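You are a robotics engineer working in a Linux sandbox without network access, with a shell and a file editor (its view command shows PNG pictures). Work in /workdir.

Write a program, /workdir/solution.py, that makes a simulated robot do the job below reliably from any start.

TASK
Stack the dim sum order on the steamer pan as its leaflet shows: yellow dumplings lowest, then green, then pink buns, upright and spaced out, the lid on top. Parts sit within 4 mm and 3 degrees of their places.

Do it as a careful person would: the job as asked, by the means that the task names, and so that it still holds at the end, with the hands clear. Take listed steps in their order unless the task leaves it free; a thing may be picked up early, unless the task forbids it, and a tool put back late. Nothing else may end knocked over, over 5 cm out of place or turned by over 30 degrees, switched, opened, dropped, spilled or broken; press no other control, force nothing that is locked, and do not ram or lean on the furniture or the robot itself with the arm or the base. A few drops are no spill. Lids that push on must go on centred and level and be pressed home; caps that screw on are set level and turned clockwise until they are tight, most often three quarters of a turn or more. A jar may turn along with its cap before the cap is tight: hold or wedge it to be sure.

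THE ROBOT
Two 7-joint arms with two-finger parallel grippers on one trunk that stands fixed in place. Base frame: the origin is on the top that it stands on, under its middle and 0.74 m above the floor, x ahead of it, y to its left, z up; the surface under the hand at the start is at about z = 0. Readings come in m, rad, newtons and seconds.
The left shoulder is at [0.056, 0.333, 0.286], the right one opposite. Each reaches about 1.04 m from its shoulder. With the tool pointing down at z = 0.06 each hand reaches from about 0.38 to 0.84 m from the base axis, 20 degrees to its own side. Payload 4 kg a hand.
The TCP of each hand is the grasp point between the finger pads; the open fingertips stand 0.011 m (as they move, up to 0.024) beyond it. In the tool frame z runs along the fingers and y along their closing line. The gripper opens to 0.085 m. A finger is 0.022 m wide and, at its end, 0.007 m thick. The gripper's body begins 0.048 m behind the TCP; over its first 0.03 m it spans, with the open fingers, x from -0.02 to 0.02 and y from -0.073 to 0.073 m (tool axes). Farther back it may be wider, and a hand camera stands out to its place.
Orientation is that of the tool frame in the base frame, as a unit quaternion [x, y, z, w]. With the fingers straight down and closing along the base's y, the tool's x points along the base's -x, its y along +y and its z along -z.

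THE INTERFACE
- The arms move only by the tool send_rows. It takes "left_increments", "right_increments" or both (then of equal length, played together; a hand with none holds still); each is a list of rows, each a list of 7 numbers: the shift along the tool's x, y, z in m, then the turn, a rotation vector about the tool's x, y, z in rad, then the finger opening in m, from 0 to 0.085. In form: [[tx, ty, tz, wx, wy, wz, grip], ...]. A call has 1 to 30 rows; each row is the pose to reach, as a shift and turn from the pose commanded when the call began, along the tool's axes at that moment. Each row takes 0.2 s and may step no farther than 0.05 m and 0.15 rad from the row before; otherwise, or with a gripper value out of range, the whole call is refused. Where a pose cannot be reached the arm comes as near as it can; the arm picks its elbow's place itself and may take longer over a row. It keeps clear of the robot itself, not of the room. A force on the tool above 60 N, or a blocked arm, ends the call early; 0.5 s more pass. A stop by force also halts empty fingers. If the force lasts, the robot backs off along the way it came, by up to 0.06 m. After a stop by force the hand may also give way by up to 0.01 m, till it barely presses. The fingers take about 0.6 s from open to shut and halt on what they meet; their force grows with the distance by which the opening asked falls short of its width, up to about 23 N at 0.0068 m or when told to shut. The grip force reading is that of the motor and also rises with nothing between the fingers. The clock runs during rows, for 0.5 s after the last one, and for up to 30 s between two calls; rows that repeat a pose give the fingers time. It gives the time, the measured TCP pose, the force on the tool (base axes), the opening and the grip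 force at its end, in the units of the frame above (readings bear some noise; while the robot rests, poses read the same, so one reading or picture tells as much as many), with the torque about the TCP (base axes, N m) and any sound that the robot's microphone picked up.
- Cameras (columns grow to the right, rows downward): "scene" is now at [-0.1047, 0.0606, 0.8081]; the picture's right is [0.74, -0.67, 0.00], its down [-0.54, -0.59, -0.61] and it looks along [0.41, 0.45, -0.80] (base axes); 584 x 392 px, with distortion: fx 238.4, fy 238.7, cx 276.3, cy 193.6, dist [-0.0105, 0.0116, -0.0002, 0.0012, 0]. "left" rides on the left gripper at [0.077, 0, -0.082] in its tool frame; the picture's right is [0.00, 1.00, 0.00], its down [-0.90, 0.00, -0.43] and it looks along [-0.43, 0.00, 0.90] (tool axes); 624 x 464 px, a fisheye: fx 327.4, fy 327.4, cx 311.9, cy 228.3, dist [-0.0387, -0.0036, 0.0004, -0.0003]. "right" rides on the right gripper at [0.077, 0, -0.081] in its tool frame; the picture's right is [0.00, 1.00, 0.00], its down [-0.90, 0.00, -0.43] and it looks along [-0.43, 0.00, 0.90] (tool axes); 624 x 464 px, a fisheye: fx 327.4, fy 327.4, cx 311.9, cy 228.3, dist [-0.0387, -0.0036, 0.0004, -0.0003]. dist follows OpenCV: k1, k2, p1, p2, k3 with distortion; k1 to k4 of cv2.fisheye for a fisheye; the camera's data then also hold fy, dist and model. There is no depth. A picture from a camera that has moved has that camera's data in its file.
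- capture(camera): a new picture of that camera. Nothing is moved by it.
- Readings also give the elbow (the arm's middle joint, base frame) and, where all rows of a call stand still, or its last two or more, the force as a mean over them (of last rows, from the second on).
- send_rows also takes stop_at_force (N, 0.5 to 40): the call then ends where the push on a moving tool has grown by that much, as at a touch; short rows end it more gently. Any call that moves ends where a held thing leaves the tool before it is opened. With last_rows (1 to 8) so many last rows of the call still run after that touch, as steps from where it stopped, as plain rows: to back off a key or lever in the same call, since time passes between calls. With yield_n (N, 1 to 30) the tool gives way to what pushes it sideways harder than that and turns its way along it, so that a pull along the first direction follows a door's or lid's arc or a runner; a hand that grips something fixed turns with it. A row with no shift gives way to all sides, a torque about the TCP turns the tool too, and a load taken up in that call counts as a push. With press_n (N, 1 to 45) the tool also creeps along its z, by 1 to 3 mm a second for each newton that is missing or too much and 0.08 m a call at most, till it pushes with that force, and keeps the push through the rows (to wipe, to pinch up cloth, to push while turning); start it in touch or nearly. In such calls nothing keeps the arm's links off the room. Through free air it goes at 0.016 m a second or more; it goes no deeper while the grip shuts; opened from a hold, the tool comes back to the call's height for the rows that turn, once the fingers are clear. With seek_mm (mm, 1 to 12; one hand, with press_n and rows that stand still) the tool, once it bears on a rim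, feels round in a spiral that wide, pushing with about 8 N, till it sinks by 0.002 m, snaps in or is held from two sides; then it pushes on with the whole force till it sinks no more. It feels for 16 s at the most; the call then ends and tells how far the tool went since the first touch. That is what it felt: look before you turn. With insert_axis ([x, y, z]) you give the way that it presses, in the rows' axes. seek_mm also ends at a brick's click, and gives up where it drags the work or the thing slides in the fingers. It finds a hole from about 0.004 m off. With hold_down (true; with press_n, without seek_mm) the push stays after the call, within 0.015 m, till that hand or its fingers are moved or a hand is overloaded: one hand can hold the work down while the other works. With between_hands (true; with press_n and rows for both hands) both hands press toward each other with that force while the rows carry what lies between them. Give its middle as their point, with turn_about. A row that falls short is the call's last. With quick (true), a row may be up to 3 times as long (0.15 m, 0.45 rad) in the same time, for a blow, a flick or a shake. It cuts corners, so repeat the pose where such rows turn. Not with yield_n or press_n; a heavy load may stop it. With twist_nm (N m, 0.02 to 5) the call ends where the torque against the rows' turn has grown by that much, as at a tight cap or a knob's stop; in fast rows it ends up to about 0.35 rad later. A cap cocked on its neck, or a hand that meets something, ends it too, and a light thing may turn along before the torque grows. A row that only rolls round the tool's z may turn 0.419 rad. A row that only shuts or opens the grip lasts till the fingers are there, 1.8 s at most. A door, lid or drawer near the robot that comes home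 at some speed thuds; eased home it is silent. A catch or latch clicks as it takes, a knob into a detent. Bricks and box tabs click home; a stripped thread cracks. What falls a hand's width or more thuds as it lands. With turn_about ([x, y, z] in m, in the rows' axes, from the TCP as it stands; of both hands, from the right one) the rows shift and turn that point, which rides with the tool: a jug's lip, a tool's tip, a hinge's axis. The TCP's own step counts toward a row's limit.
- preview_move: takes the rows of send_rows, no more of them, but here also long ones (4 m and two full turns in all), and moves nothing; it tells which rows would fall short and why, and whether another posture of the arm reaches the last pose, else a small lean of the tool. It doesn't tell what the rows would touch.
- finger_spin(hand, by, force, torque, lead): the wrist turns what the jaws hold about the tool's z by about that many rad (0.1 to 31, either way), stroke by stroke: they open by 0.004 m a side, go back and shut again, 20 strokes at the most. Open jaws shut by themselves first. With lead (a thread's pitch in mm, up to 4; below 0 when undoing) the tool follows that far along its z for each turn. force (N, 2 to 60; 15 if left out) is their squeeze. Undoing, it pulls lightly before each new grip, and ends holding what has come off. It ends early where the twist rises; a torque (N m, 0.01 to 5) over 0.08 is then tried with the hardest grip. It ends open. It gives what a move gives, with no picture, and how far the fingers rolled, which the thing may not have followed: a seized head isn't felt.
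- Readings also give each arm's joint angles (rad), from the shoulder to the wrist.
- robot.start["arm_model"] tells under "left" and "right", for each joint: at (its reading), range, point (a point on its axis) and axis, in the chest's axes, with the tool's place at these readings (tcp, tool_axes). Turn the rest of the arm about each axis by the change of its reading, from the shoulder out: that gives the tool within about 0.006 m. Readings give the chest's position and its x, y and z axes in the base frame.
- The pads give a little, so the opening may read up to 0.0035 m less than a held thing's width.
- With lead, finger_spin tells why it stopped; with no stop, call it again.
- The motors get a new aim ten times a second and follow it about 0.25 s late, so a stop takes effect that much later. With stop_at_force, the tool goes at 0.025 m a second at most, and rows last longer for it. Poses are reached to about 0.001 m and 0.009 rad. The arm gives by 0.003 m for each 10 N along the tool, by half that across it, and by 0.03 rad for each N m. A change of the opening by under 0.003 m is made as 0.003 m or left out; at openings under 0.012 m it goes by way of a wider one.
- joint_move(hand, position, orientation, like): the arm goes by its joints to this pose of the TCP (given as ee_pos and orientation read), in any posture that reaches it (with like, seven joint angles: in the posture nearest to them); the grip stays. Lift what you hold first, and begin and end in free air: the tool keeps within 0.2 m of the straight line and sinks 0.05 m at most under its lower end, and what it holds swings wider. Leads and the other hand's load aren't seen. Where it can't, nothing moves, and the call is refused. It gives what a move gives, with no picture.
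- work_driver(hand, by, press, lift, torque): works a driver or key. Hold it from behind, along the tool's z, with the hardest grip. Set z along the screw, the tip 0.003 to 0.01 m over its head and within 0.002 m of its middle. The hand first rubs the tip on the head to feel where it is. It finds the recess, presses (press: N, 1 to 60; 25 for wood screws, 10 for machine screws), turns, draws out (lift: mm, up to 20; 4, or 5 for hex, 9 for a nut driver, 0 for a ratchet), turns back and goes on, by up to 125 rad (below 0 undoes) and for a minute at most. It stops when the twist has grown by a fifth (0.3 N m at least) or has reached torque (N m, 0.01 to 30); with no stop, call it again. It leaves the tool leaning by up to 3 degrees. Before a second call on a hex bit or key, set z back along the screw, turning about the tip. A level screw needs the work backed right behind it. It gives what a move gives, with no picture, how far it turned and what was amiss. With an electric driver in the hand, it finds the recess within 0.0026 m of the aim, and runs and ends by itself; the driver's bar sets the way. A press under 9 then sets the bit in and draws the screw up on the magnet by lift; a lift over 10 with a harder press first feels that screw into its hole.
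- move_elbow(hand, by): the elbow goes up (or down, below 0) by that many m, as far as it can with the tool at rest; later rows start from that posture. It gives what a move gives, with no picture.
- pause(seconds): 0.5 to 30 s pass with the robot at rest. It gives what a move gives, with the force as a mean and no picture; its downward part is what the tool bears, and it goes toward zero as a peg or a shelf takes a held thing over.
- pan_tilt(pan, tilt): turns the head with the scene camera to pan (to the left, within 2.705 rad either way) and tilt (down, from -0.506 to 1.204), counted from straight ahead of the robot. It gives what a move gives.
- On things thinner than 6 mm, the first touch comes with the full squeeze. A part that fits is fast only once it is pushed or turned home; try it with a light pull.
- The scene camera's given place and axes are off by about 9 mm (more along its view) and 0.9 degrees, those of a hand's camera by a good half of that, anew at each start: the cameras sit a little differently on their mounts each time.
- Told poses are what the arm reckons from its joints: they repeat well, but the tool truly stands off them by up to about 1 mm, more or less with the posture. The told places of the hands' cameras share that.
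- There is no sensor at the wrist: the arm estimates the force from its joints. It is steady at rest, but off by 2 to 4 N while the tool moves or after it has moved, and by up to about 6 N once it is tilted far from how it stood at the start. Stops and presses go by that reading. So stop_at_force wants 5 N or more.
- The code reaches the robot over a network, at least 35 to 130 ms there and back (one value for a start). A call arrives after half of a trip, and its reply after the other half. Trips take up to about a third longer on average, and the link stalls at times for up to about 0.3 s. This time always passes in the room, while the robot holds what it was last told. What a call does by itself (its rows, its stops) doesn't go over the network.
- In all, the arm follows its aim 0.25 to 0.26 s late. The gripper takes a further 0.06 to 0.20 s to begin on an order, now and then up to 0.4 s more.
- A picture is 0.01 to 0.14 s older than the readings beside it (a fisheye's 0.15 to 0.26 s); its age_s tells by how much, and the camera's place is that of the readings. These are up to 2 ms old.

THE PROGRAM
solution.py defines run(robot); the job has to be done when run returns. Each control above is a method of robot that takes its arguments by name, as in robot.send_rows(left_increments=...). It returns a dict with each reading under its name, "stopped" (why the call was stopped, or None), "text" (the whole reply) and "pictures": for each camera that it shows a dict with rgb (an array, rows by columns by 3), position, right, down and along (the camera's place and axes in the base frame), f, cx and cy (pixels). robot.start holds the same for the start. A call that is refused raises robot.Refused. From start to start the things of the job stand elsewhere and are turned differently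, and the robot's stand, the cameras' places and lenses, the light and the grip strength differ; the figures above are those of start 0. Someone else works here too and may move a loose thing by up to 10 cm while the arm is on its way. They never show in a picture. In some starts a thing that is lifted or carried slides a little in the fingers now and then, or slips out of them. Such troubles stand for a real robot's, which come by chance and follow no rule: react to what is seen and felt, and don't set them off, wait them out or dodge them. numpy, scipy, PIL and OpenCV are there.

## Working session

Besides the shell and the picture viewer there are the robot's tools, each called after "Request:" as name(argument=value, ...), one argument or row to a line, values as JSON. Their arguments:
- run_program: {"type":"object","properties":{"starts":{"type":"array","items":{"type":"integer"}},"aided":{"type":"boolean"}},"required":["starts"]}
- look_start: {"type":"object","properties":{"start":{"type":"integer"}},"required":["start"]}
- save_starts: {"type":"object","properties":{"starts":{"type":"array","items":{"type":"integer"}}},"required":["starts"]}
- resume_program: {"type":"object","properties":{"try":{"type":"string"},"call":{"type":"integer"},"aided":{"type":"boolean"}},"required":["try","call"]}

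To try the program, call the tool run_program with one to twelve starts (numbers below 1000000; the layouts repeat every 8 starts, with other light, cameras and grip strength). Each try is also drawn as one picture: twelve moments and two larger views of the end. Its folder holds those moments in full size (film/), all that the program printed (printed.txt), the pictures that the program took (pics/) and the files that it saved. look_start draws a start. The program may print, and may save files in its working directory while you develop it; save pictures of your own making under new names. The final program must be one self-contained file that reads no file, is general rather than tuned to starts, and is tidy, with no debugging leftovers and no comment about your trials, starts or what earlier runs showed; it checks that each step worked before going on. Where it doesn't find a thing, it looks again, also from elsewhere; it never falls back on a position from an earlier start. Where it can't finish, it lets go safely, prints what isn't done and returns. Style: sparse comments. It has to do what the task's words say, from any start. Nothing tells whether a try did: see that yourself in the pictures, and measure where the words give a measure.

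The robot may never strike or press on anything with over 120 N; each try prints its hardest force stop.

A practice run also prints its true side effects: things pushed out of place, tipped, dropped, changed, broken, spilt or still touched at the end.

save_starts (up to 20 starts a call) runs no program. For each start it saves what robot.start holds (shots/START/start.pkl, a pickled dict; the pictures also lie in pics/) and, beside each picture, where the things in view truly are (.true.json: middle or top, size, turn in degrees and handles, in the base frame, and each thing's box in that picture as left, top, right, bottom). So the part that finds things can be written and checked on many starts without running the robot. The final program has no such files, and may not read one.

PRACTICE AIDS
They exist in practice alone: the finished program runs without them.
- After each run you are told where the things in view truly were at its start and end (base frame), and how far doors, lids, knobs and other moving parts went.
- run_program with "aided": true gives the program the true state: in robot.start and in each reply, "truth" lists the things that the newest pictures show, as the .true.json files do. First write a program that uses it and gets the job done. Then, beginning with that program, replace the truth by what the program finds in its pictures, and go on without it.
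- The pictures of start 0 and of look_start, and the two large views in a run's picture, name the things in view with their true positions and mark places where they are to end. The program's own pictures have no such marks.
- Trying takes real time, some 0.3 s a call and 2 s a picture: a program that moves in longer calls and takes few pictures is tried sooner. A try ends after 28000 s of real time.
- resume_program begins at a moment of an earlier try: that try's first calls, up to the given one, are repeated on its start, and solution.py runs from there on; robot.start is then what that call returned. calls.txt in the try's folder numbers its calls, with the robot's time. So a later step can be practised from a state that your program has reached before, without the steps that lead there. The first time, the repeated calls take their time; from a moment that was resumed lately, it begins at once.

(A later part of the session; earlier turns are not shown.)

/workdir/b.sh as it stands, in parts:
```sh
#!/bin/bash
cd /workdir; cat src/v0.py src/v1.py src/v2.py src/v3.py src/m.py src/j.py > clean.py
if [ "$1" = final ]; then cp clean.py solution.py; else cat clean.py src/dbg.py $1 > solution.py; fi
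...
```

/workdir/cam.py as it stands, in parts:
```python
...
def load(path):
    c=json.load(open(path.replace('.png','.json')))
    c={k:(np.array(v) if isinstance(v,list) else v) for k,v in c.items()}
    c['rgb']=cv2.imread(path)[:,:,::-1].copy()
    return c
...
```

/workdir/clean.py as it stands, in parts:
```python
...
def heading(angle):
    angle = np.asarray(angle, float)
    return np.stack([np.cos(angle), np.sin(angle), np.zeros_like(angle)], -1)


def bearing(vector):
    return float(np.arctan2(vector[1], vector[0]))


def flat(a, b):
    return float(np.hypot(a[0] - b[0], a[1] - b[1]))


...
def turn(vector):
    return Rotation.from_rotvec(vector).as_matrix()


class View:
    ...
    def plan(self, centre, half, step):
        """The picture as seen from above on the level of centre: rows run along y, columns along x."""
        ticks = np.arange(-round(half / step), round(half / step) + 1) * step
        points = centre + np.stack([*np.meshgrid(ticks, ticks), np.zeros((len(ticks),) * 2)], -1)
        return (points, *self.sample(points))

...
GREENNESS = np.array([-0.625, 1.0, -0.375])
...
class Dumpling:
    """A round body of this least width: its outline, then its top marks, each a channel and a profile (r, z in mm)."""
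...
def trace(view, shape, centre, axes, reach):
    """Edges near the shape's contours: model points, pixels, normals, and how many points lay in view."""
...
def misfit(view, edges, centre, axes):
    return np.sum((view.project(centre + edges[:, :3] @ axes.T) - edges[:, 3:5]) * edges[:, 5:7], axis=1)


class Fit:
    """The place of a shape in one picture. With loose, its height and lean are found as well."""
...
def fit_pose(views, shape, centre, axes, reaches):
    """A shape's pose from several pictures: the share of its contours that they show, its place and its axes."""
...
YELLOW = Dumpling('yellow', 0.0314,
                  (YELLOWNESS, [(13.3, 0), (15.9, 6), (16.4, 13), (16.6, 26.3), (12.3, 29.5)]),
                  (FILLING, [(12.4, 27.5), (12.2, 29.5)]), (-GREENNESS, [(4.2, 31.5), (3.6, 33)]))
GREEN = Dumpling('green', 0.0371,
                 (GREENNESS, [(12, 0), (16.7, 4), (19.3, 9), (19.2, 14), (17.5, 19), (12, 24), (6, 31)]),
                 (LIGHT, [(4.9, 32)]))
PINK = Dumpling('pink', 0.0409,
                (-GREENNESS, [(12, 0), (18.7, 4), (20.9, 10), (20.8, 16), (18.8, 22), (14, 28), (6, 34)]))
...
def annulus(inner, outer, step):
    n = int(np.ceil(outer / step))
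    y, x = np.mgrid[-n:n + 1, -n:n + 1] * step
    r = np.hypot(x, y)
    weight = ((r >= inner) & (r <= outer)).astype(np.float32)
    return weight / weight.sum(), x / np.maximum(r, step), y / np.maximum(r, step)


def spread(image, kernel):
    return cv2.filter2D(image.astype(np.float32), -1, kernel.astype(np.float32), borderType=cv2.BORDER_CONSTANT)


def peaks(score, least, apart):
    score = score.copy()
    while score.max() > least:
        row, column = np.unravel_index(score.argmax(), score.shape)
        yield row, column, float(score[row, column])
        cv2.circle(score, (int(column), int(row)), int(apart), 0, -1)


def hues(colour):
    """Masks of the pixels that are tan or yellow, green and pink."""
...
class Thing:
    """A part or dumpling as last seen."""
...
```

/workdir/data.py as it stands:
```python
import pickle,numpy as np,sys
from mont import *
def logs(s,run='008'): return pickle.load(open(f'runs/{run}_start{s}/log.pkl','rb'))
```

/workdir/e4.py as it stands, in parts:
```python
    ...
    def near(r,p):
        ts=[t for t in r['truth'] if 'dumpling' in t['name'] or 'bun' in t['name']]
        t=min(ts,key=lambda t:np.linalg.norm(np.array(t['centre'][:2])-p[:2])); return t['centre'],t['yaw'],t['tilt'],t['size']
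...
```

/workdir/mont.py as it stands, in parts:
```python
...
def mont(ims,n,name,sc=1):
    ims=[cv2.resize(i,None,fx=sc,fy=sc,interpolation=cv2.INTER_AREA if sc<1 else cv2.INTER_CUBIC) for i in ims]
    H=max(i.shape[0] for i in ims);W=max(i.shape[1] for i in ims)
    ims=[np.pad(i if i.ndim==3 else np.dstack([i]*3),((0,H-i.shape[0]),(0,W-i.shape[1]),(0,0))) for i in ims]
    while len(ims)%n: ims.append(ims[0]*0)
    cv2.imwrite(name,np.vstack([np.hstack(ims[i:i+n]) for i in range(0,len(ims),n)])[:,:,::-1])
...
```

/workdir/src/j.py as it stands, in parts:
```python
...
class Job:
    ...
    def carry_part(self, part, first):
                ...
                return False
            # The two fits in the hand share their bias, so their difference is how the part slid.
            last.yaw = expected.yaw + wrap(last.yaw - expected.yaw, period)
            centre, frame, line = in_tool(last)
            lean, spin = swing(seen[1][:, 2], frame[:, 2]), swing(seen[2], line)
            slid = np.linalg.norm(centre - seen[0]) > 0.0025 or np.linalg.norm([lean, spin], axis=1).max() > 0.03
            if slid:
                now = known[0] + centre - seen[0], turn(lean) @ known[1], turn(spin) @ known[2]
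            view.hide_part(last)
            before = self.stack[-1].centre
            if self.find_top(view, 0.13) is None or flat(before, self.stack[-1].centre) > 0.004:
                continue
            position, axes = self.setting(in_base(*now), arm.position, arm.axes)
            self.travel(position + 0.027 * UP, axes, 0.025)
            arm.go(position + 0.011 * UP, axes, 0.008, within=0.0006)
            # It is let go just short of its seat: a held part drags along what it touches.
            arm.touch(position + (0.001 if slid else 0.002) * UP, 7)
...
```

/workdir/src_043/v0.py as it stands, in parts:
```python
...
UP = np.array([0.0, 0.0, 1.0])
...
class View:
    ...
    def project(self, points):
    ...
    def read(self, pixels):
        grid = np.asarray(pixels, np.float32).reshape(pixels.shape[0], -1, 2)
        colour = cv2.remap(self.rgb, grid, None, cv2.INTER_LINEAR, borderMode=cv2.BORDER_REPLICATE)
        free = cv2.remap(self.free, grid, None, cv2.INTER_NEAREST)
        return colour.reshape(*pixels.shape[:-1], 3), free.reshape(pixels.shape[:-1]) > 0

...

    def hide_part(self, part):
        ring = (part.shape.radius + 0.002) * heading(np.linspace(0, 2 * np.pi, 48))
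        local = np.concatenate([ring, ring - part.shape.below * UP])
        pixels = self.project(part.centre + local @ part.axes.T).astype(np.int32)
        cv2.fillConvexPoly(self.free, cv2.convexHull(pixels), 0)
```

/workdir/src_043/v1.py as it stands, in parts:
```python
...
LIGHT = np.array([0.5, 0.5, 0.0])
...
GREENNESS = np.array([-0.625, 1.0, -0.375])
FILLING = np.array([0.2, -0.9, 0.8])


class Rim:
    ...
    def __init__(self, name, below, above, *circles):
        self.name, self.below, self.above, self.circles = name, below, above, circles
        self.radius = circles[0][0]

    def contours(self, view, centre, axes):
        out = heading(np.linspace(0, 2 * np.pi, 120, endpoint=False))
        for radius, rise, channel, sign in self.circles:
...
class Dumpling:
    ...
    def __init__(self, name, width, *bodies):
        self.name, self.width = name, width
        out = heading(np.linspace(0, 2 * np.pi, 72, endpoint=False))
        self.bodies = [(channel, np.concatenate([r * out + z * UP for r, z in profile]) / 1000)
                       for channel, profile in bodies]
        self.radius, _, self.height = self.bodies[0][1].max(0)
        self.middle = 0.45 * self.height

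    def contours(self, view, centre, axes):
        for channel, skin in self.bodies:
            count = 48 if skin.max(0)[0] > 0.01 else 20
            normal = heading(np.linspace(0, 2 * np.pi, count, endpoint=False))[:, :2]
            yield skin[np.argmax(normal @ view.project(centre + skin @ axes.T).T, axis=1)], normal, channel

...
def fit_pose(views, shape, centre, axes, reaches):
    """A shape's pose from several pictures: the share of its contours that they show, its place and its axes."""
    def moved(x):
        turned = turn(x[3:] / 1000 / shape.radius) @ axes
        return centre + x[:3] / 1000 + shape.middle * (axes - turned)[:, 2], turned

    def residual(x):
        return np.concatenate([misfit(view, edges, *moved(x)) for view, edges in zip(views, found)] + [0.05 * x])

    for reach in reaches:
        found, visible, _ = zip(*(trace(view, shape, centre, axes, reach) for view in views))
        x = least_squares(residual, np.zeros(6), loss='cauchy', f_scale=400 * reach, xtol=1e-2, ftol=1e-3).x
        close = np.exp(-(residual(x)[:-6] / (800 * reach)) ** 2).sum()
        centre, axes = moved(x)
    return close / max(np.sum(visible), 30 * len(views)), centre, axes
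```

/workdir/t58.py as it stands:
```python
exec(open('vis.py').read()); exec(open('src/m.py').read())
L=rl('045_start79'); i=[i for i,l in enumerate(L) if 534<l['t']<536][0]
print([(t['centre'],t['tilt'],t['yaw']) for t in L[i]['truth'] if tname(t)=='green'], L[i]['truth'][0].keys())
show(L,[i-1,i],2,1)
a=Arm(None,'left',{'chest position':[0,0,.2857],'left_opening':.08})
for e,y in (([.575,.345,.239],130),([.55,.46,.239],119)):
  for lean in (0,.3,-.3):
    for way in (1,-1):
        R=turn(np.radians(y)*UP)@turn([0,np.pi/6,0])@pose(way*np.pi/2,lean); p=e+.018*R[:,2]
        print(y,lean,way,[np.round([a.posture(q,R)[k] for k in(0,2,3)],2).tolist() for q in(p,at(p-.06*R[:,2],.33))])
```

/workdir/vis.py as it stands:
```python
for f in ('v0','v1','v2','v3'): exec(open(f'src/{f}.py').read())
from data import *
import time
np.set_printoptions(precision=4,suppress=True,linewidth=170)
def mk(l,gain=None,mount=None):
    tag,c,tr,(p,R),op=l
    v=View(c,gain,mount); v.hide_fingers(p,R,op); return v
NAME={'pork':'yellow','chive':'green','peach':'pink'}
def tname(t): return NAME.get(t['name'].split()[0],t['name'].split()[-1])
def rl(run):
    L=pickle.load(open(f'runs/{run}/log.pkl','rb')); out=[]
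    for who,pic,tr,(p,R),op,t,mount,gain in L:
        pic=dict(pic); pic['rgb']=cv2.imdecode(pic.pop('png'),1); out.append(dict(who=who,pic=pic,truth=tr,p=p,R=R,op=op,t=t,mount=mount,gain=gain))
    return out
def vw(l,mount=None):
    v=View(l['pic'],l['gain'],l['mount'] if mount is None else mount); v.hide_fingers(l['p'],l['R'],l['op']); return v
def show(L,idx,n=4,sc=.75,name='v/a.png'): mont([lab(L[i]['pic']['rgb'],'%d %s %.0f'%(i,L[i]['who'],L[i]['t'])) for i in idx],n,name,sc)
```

View /workdir/v/a.png

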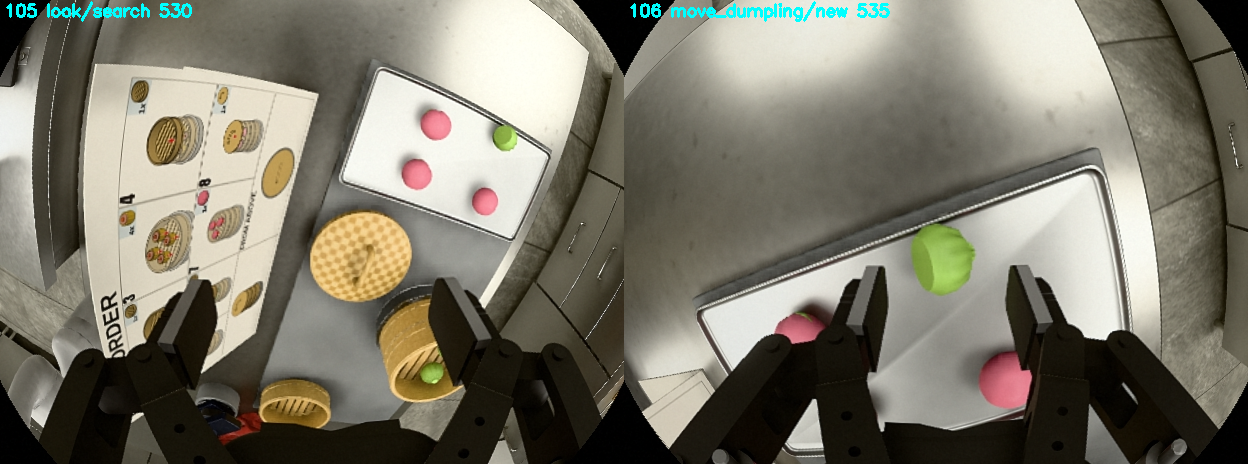

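```bash
cd /workdir; sed -i 's/(\[.575,.345,.239\],130),(\[.55,.46,.239\],119)/([.53,.33,.239],40),([.50,.44,.239],29)/; s/for lean in (0,.3,-.3)/for lean in (0,)/' t58.py; python3 t58.py | tail -4
cat > src/v4.py <<'E'


def spot_fallen(view, kind, around, half, step=0.002):
    """Rough middles, on the level of around, of round patches of this dumpling's colour, best first."""
    points, colour, free = view.plan(around, half, step)
    hue = colour @ kind.bodies[0][0] / (colour.max(2) + 30)
    disc, ring = annulus(0, 0.013, step)[0], annulus(0.022, 0.028, step)[0]
    inner, outer = (spread(hue * free, k) / np.maximum(spread(free, k), 0.3) for k in (disc, ring))
    score = (inner - outer) * (spread(hues(colour)[kind.name] & free, disc) > 0.5) * (inner > 0.13 * (kind is YELLOW))
    return [points[i, j] for i, j, _ in peaks(cv2.GaussianBlur(score, (0, 0), 1), 0.05, 0.028 / step)]


def find_fallen(views, kind, guess):
    """The dumpling near guess, however it lies, from pictures of several sides; None if they show none."""
    planes = [(0.02 * np.eye(3), guess)]
    for view in views:
        for spot in sorted(spot_fallen(view, kind, guess, 0.06), key=lambda spot: flat(spot, guess))[:1]:
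            ray = (spot - view.position) / np.linalg.norm(spot - view.position)
            planes += [(np.eye(3) - np.outer(ray, ray), spot)] if flat(spot, guess) < 0.025 else []
    middle = np.linalg.solve(sum(m for m, _ in planes), sum(m @ point for m, point in planes))
    starts = turn([np.zeros(3)] + [tilt * way for tilt in (0.8, 1.6, 2.4) for way in heading(np.arange(8) * np.pi / 4)])
    fits = [fit_pose(views, kind, middle - kind.middle * axes[:, 2], axes, (0.007, 0.003)) for axes in starts]
    fits = [fit_pose(views, kind, *fit[1:], (0.003, 0.002, 0.0015)) for fit in sorted(fits, key=lambda f: -f[0])[:6]]
    score, foot, axes = max(fits, key=lambda fit: fit[0] + 0.05 * (fit[2][2, 2] > 0.97))
    return Thing(kind, foot, axes=axes, fit=fits) if score > 0.2 else None
E
cat t25.py
```

```text
40 0 1 [[0.63, 1.71, 2.09], [0.69, 2.09, 2.18]]
40 0 -1 [[0.63, 1.71, -1.05], [0.69, 2.09, -0.96]]
29 0 1 [[0.63, 1.79, 1.77], [0.7, 2.19, 1.81]]
29 0 -1 [[0.63, 1.79, -1.37], [0.7, 2.19, -1.33]]
exec(open('vis.py').read())
K={'yellow':YELLOW,'green':GREEN,'pink':PINK}; ims=[]
for d,k,g in pickle.load(open('v/tipped.pkl','rb'))[:6]:
    kind=K[k[0]]; far=max(g,key=lambda x:np.linalg.norm(np.array(x[1]['centre'])-x[0]['pic']['position']))
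    g=sorted(g,key=lambda x:np.linalg.norm(np.array(x[1]['centre'])-x[0]['pic']['position']))[:3]; u=g[0][1]; c=np.array(u['centre'])
    sp=spot_fallen(vw(far[0]),kind,c,.25); real=[np.array(w['centre']) for w in far[0]['truth'] if tname(w)==k[0]]
    V=[vw(l) for l,_ in g]; t=time.time(); f=find_fallen(V,kind,c+[.004,-.004,.008]); a=f.axes[:,2]
    print(k[0],u['tilt'],'est tilt %.0f score %.2f'%(np.degrees(np.arccos(a[2])),f.fit),((f.centre+a*u['size'][2]/2-c)*1e3).round(1),'low %.1f'%((f.centre+kind.skin@f.axes.T)[:,2].min()*1e3),'%.1fs'%(time.time()-t),'spots',[round(min(flat(s,r) for r in real)*1e3) for s in sp])
    for v in V:
        x,y=v.project(c).astype(int); im=cv2.resize(cv2.copyMakeBorder(v.picture['rgb'],60,60,60,60,0)[y:y+120,x:x+120],(180,180))
        for loc,n,ch in kind.contours(v,f.centre,f.axes):
            for p in (v.project(f.centre+loc@f.axes.T)-[x-60,y-60]+.5)*1.5: cv2.circle(im,tuple(p.astype(int)),1,(0,0,255),-1)
        ims.append(im)
mont(ims,6,'v/a.png',1)
```

```bash
cd /workdir; sed -i "s/('v0','v1','v2','v3')/('v0','v1','v2','v4','v3')/" vis.py; sed -i 's#src/v2.py src/v3.py#src/v2.py src/v4.py src/v3.py#' b.sh; rm src/fallen.py
sed -i 's/kind.skin/kind.bodies[0][1]/; s/f.fit),/max(x[0] for x in f.fit)),[(round(float(x[0]),2),round(np.degrees(np.arccos(x[2][2,2])))) for x in f.fit],/' t25.py; python3 t25.py
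```

```text
yellow 92 est tilt 90 score 0.28 [(0.28, 90), (0.21, 65), (0.22, 100), (0.18, 93), (0.24, 76), (0.21, 82)] [-1.6 -3.  -7.1] low 48.3 1.2s spots [132, 14, 52, 21, 88, 77, 59, 84, 76, 83, 87, 68, 188, 58, 38]
pink 128 est tilt 127 score 0.63 [(0.6, 129), (0.63, 127), (0.5, 98), (0.41, 45), (0.57, 129), (0.31, 121)] [-1.6  0.3  0.4] low 15.8 1.2s spots [1, 4, 4]
green 137 est tilt 144 score 0.48 [(0.48, 144), (0.4, 44), (0.42, 86), (0.42, 97), (0.4, 37), (0.47, 37)] [-0.2 -1.5  2. ] low 17.0 1.1s spots [3, 4, 6]
yellow 92 est tilt 94 score 0.55 [(0.55, 94), (0.26, 138), (0.29, 118), (0.21, 11), (0.25, 145), (0.26, 80)] [-0.  -0.9  1.2] low 10.8 1.3s spots [4, 29, 78, 90, 135, 96, 132, 115, 108, 138, 102, 132, 128]
green 55 est tilt 38 score 0.43 [(0.38, 93), (0.43, 38), (0.34, 36), (0.38, 143), (0.41, 52), (0.41, 53)] [-1.2 -1.5  0.3] low 58.7 1.2s spots [4]
yellow 92 est tilt 103 score 0.27 [(0.21, 2), (0.25, 72), (0.24, 93), (0.23, 130), (0.26, 66), (0.27, 103)] [1.5 0.5 0.9] low 12.9 1.2s spots [8]
```

View /workdir/v/a.png

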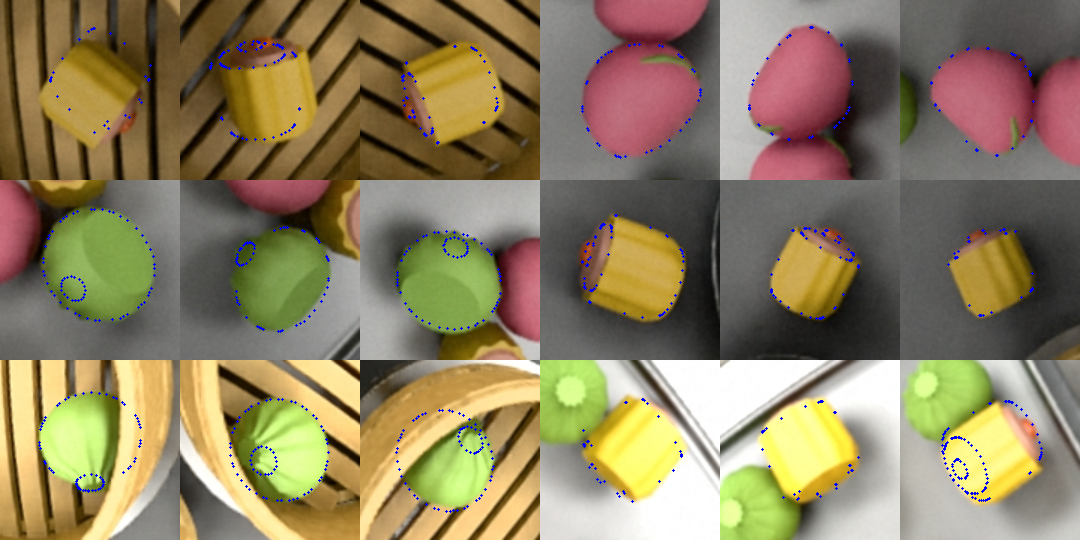

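```bash
cd /workdir; cat > edit.py <<'E'
def edit(f,*reps):
    s=open(f).read()
    for a,b in reps:
        assert s.count(a)==1,a
        s=s.replace(a,b)
    open(f,'w').write(s)
E
python3 - <<'E'
from edit import edit
edit('src/v1.py',("""        self.middle = 0.45 * self.height

    def contours(self, view, centre, axes):
        for channel, skin in self.bodies:
""","""        self.middle = 0.45 * self.height
        self.skin = self.bodies[0][1]
        self.underside = [self.bodies[0], (np.array([LIGHT, -LIGHT]), self.skin[:72])]

    def contours(self, view, centre, axes):
        for channel, skin in self.bodies if (view.position - centre) @ axes[:, 2] > 0 else self.underside:
"""),
("FILLING = np.array([0.2, -0.9, 0.8])\n","FILLING = np.array([0.2, -0.9, 0.8])\nGARNISH = np.array([1.0, -1.2, -0.2])\n"))
edit('src/v0.py',("""    def hide_part(self, part):
        ring = (part.shape.radius + 0.002) * heading(np.linspace(0, 2 * np.pi, 48))
        local = np.concatenate([ring, ring - part.shape.below * UP])
        pixels = self.project(part.centre + local @ part.axes.T).astype(np.int32)
        cv2.fillConvexPoly(self.free, cv2.convexHull(pixels), 0)
""","""    def hide(self, *things):
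        for thing in things:
            pixels = self.project(thing.centre + thing.shape.skin @ thing.axes.T).astype(np.int32)
            cv2.fillConvexPoly(self.free, cv2.convexHull(pixels), 0)
        return self
"""))
edit('src/v1.py',("""        self.radius = circles[0][0]
""","""        self.radius = circles[0][0]
        ring = (self.radius + 0.002) * heading(np.linspace(0, 2 * np.pi, 48))
        self.skin = np.concatenate([ring, ring - below * UP])
"""))
edit('src/j.py',("view.hide_part(last)","view.hide(last)"))
E
cat > src/v4.py <<'E'


def spot_fallen(view, kind, around, half, step=0.001):
    """Where, on the level of around, a green or pink body or a yellow dumpling's garnish shows; best first."""
    channel, radius = (GARNISH, 0.0025) if kind is YELLOW else (kind.bodies[0][0], 0.013)
    points, colour, free = view.plan(around, half + 0.03, step)
    hue = np.clip(colour @ channel / (colour.max(2) + 30), 0, 0.25) * (kind is YELLOW or hues(colour)[kind.name])
    disc, ring = annulus(0, radius, step)[0], annulus(1.5 * radius + 0.004, 2 * radius + 0.006, step)[0]
    score = spread(hue * free, disc) - 2 * spread(hue * free, ring) / np.maximum(spread(free, ring), 0.3)
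    score = cv2.GaussianBlur(score, (0, 0), 1) * (np.linalg.norm(points - around, axis=2) < half)
    return [points[i, j] for i, j, _ in peaks(score, 0.04, 0.028 / step)]


def find_fallen(views, kind, guess):
    """The dumpling spotted near guess, however it lies, from pictures of several sides; None if they show none."""
    planes = [(0.02 * np.eye(3), guess)]
    for view in views:
        for spot in spot_fallen(view, kind, guess, 0.03)[:1]:
            ray = (spot - view.position) / np.linalg.norm(spot - view.position)
            planes.append((np.eye(3) - np.outer(ray, ray), spot))
    spot = np.linalg.solve(sum(m for m, _ in planes), sum(m @ point for m, point in planes))
    rise, tilts, count = (kind.height, [1.6], 20) if kind is YELLOW else (kind.middle, [0.9, 1.7, 2.4], 8)
    ways = heading(np.linspace(0, 2 * np.pi, count, endpoint=False))
    starts = turn([np.zeros(3)] + [tilt * way for tilt in tilts for way in ways])
    fits = [fit_pose(views, kind, spot - rise * axes[:, 2], axes, (0.007, 0.004, 0.003, 0.002)) for axes in starts]
    score, foot, axes = max(fits, key=lambda fit: fit[0] + 0.03 * (fit[2][2, 2] > 0.97))
    return Thing(kind, foot, axes=axes, fit=fits) if score > 0.3 else None
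E
cat > t25.py <<'E'
exec(open('vis.py').read())
K={'yellow':YELLOW,'green':GREEN,'pink':PINK}; ims=[]
for d,k,g in pickle.load(open('v/tipped.pkl','rb'))[:6]:
    kind=K[k[0]]; g=sorted(g,key=lambda x:np.linalg.norm(np.array(x[1]['centre'])-x[0]['pic']['position'])); far=g[-1]; g=g[:3]; u=g[0][1]; c=np.array(u['centre'])
    def H(l): return vw(l).hide(*[Thing(K[tname(w)],w['centre']-UP*w['size'][2]/2) for w in l['truth'] if tname(w) in K and flat(w['centre'],c)>.01])
    sp=spot_fallen(H(far[0]),kind,c,.2)
    V=[H(l) for l,_ in g]; near=[s for v in V for s in spot_fallen(v,kind,c+.004*UP,.06)[:1]]; t=time.time(); f=find_fallen(V,kind,near[0]); a=f.axes[:,2]
    print(k[0],u['tilt'],'est %.0f'%np.degrees(np.arccos(a[2])),[(round(float(x[0]),2),round(np.degrees(np.arccos(np.clip(x[2][:,2]@a,-1,1))))) for x in sorted(f.fit,key=lambda x:-x[0])[:6]],((f.centre+a*u['size'][2]/2-c)*1e3).round(1),'%.1fs'%(time.time()-t),'far',[round(flat(s,c)*1e3) for s in sp],'near',[round(flat(s,c)*1e3) for s in near])
    for v in V:
        x,y=v.project(c).astype(int); im=cv2.resize(cv2.copyMakeBorder(v.picture['rgb'],60,60,60,60,0)[y:y+120,x:x+120],(180,180))
        for loc,n,ch in kind.contours(v,f.centre,f.axes):
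            for p in (v.project(f.centre+loc@f.axes.T)-[x-60,y-60]+.5)*1.5: cv2.circle(im,tuple(p.astype(int)),1,(0,0,255),-1)
        ims.append(im)
mont(ims,6,'v/a.png',1)
E
python3 t25.py
```

```text
Traceback (most recent call last):
  File "/workdir/t25.py", line 7, in <module>
    V=[H(l) for l,_ in g]; near=[s for v in V for s in spot_fallen(v,kind,c+.004*UP,.06)[:1]]; t=time.time(); f=find_fallen(V,kind,near[0]); a=f.axes[:,2]
                                                                                                                ~~~~~~~~~~~^^^^^^^^^^^^^^^^
  File "<string>", line 25, in find_fallen
  File "<string>", line 146, in fit_pose
ValueError: setting an array element with a sequence. The requested array has an inhomogeneous shape after 1 dimensions. The detected shape was (3,) + inhomogeneous part.
```

View /workdir/v/a.png

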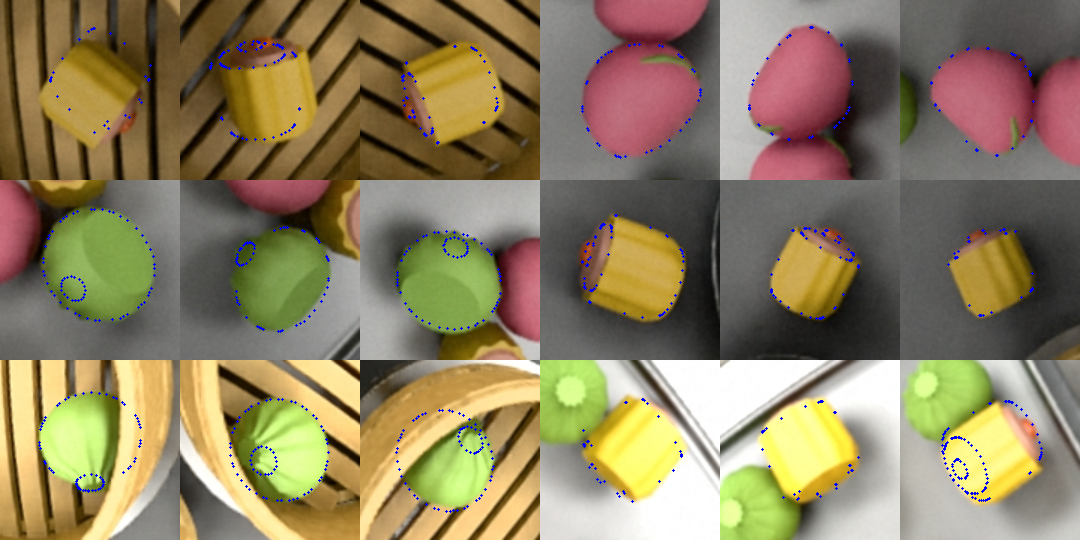

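```bash
cd /workdir; sed -i 's/max(np.sum(visible), 30/max(np.concatenate(visible).sum(), 30/' src/v1.py; python3 t25.py
```

```text
yellow 92 est 94 [(0.63, 0), (0.62, 0), (0.62, 0), (0.4, 158), (0.4, 151), (0.38, 158)] [-0.2 -0.   1.2] 1.4s far [19, 162, 29, 23, 155, 69, 46, 53, 49, 100] near [18, 19, 19]
pink 128 est 122 [(0.58, 0), (0.58, 28), (0.55, 17), (0.54, 113), (0.54, 29), (0.54, 133)] [-1.8  0.6  0.9] 1.7s far [4] near [4, 4, 4]
green 137 est 98 [(0.61, 0), (0.55, 146), (0.53, 115), (0.52, 44), (0.52, 61), (0.49, 58)] [-0.4 -4.2  7.9] 1.5s far [3] near [4, 3, 4]
yellow 92 est 94 [(0.63, 0), (0.62, 0), (0.62, 0), (0.56, 2), (0.4, 42), (0.32, 56)] [ 0.  -0.8  1.3] 1.4s far [168, 19, 156, 113, 196, 173, 120, 142, 144, 162, 67] near [19, 19, 18]
green 55 est 100 [(0.52, 0), (0.49, 79), (0.48, 53), (0.48, 149), (0.48, 137), (0.46, 60)] [-3.4 -4.5 -5. ] 1.7s far [6] near [8, 1, 6]
yellow 92 est 92 [(0.64, 0), (0.64, 0), (0.38, 24), (0.37, 69), (0.3, 136), (0.27, 144)] [-0.2 -0.1  0.5] 1.5s far [] near [18]
```

View /workdir/v/a.png

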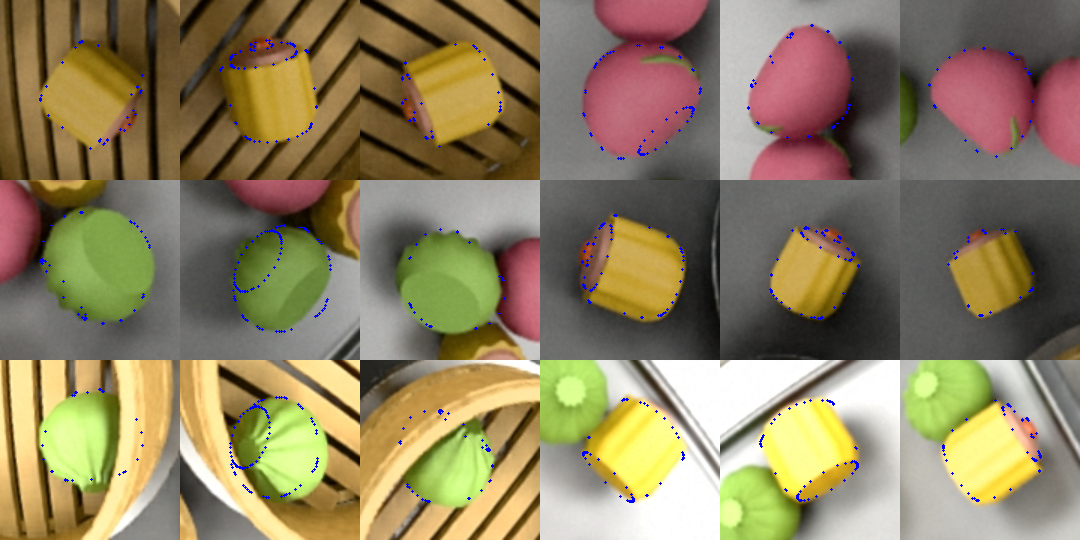

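```bash
cd /workdir; cat > t59.py <<'E'
exec(open('vis.py').read())
K={'yellow':YELLOW,'green':GREEN,'pink':PINK}
T=pickle.load(open('v/tipped.pkl','rb'))[:6]
L=rl('045_start79'); g=[(l,u) for l in L for u in l['truth'] if tname(u)=='green' and u['tilt']>100 and l['t']>480]
T.append(('x',('green',),g)); pickle.dump([(a,b,sorted(g,key=lambda x:np.linalg.norm(np.array(x[1]['centre'])-x[0]['pic']['position']))[:9]) for a,b,g in T],open('v/tipped2.pkl','wb'))
UPR=[l for r in('045_start81','045_start84') for l in rl(r) if l['who'].startswith('move_dump')][::2]
for name,Z,r0 in (('green',[0,3,7,12,17,22,27,32],[14.5,17,19,19,17.5,13,8,4.5]),('pink',[0,3,7,12,18,24,30,36],[13,17.5,20.5,21.3,20,16.5,11,3])):
    kind=K[name]; ch=kind.bodies[0][0]; r=np.array(r0,float); h=Z[-1]/2000
    mk_=lambda r:Dumpling(name,kind.width,(ch,list(zip(r,Z))))
    D=[]
    for d,k,g in T:
        if k[0]!=name: continue
        g=sorted(g,key=lambda x:np.linalg.norm(np.array(x[1]['centre'])-x[0]['pic']['position']))[:3]; u=g[0][1]; c=np.array(u['centre']); V=[vw(l) for l,_ in g]; best=[]
        for az in np.radians(np.arange(0,360,6)):
            A=turn(np.radians(u['tilt'])*heading(az)); f=c-h*A[:,2]
            best.append((sum(np.exp(-misfit(v,trace(v,mk_(r),f,A,.003)[0],f,A)**2/6).sum() for v in V),az,f,A))
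        b=max(best,key=lambda x:x[0]); print(name,u['tilt'],u['size'],round(np.degrees(b[1]))); D.append((V,b[2],b[3],2.))
    for l in UPR:
        for u in l['truth']:
            if tname(u)==name and np.linalg.norm(u['centre']-l['p'])<.17 and u['centre'][2]<.04 and len(D)<30:
                v=vw(l); f=Fit(v,kind,u['centre']-h*UP,(.004,.002))
                if f.support>.6 and f.visible>.9: D.append(([v],u['centre']-h*UP,np.eye(3),1.))
    x=np.r_[r,np.zeros(3*len(D))]; n=len(Z)
    for it in range(5):
        S=mk_(x[:n]); E=[[trace(v,S,f+x[n+3*i:n+3*i+3]/1e3,A,.0025)[0] for v in V] for i,(V,f,A,w) in enumerate(D)]
        def res(x):
            o=[.5*(x[:n]-r),1.0*x[n:]]
            for i,(V,f,A,w) in enumerate(D):
                for v,e in zip(V,E[i]):
                    e=e.copy(); k=np.abs(e[:,2:3]*1e3-Z).argmin(1); e[:,:2]*=(x[k]/1e3/np.linalg.norm(e[:,:2],axis=1))[:,None]
                    o.append(w*misfit(v,e,f+x[n+3*i:n+3*i+3]/1e3,A))
            return np.concatenate(o)
        x=least_squares(res,x,loss='cauchy',f_scale=1.5,max_nfev=6).x
    print(name,list(zip(x[:n].round(1).tolist(),Z)),np.median(np.abs(res(x))).round(2),x[n:].reshape(-1,3)[:3].round(1).tolist())
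E
python3 t59.py
```

```text
green 137 [0.039, 0.037, 0.031] 174
green 55 [0.039, 0.037, 0.031] 150
green 115 [0.039, 0.037, 0.031] 24
green [(14.9, 0), (17.0, 3), (19.5, 7), (19.5, 12), (18.0, 17), (13.0, 22), (8.5, 27), (2.2, 32)] 0.42 [[0.0, -0.0, 0.5], [-0.4, -0.0, -0.1], [-1.2, 0.6, 1.1]]
pink 128 [0.043, 0.041, 0.035] 72
pink [(14.4, 0), (17.9, 3), (20.4, 7), (21.3, 12), (20.1, 18), (16.9, 24), (11.0, 30), (-1.1, 36)] 0.3 [[-0.7, -0.0, -0.3], [-0.6, -1.4, 0.2], [-1.2, -0.6, -0.9]]
```

```bash
cd /workdir; cat > t60.py <<'E'
exec(open('vis.py').read())
NEW={'green':Dumpling('green', 0.0371,(GREENNESS,[(14.9,0),(17,3),(19.3,7),(19.3,12),(18,17),(13,22),(4,31)]),(LIGHT,[(4.9,32)])),
'pink':Dumpling('pink',.0409,(-GREENNESS,[(14.4,0),(17.9,3),(20.3,7),(21.1,12),(20,18),(16.9,24),(11,30),(3,35)]))}
OLD={'green':GREEN,'pink':PINK}; R={}
for r in('042_start79','042_start80','042_start83','042_start86','040_start10','040_start33'):
    for l in rl(r):
        if l['mount'] is None or l['who'].startswith('feel'): continue
        v=vw(l); yaw=bearing(l['R'][:,0]); F=np.stack([heading(yaw),heading(yaw-np.pi/2)],1)
        for u in l['truth']:
            n=tname(u); d=np.linalg.norm(u['centre']-l['p'])
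            key='held' if d<.03 else 'hover' if flat(u['centre'],l['p'])<.02 and d<.1 else 'look' if l['who'].startswith('look') and d<.2 and u['centre'][2]>.1 and 'stack' in l['who'] else None
            if n in NEW and key:
                foot=u['centre']-UP*u['size'][2]/2
                fs=[Fit(v,M[n],foot+[.001,-.001,0],(.005,.003,.0015)) for M in(OLD,NEW)]
                R.setdefault((n,key),[]).append([x for f in fs for x in(*((f.centre-foot)@F*1e3),f.support)])
for k,v in sorted(R.items()): print(k,len(v),np.mean(v,0).round(2),np.std(v,0).round(2),np.min(v,0)[[2,5]].round(2))
E
python3 t60.py
```

```text
('green', 'held') 54 [ 0.3   0.1   0.87 -0.2   0.13  0.82] [0.48 0.58 0.09 0.48 0.58 0.12] [0.7 0.6]
('green', 'hover') 52 [ 0.5   0.07  0.73  0.17 -0.03  0.73] [1.52 1.36 0.39 1.51 1.28 0.39] [0. 0.]
('green', 'look') 88 [0.6  0.19 0.43 0.54 0.19 0.43] [1.63 2.01 0.47 1.67 2.02 0.47] [0. 0.]
('pink', 'held') 54 [ 0.26  0.04  0.85 -0.13 -0.    0.88] [0.49 0.67 0.12 0.46 0.59 0.11] [0.5  0.57]
('pink', 'hover') 36 [ 0.43 -0.05  0.96  0.09 -0.04  0.97] [0.5  0.79 0.02 0.52 0.79 0.01] [0.9  0.94]
('pink', 'look') 36 [-0.46 -0.18  0.96 -0.7  -0.2   0.96] [0.87 0.9  0.01 0.86 0.87 0.03] [0.94 0.85]
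```

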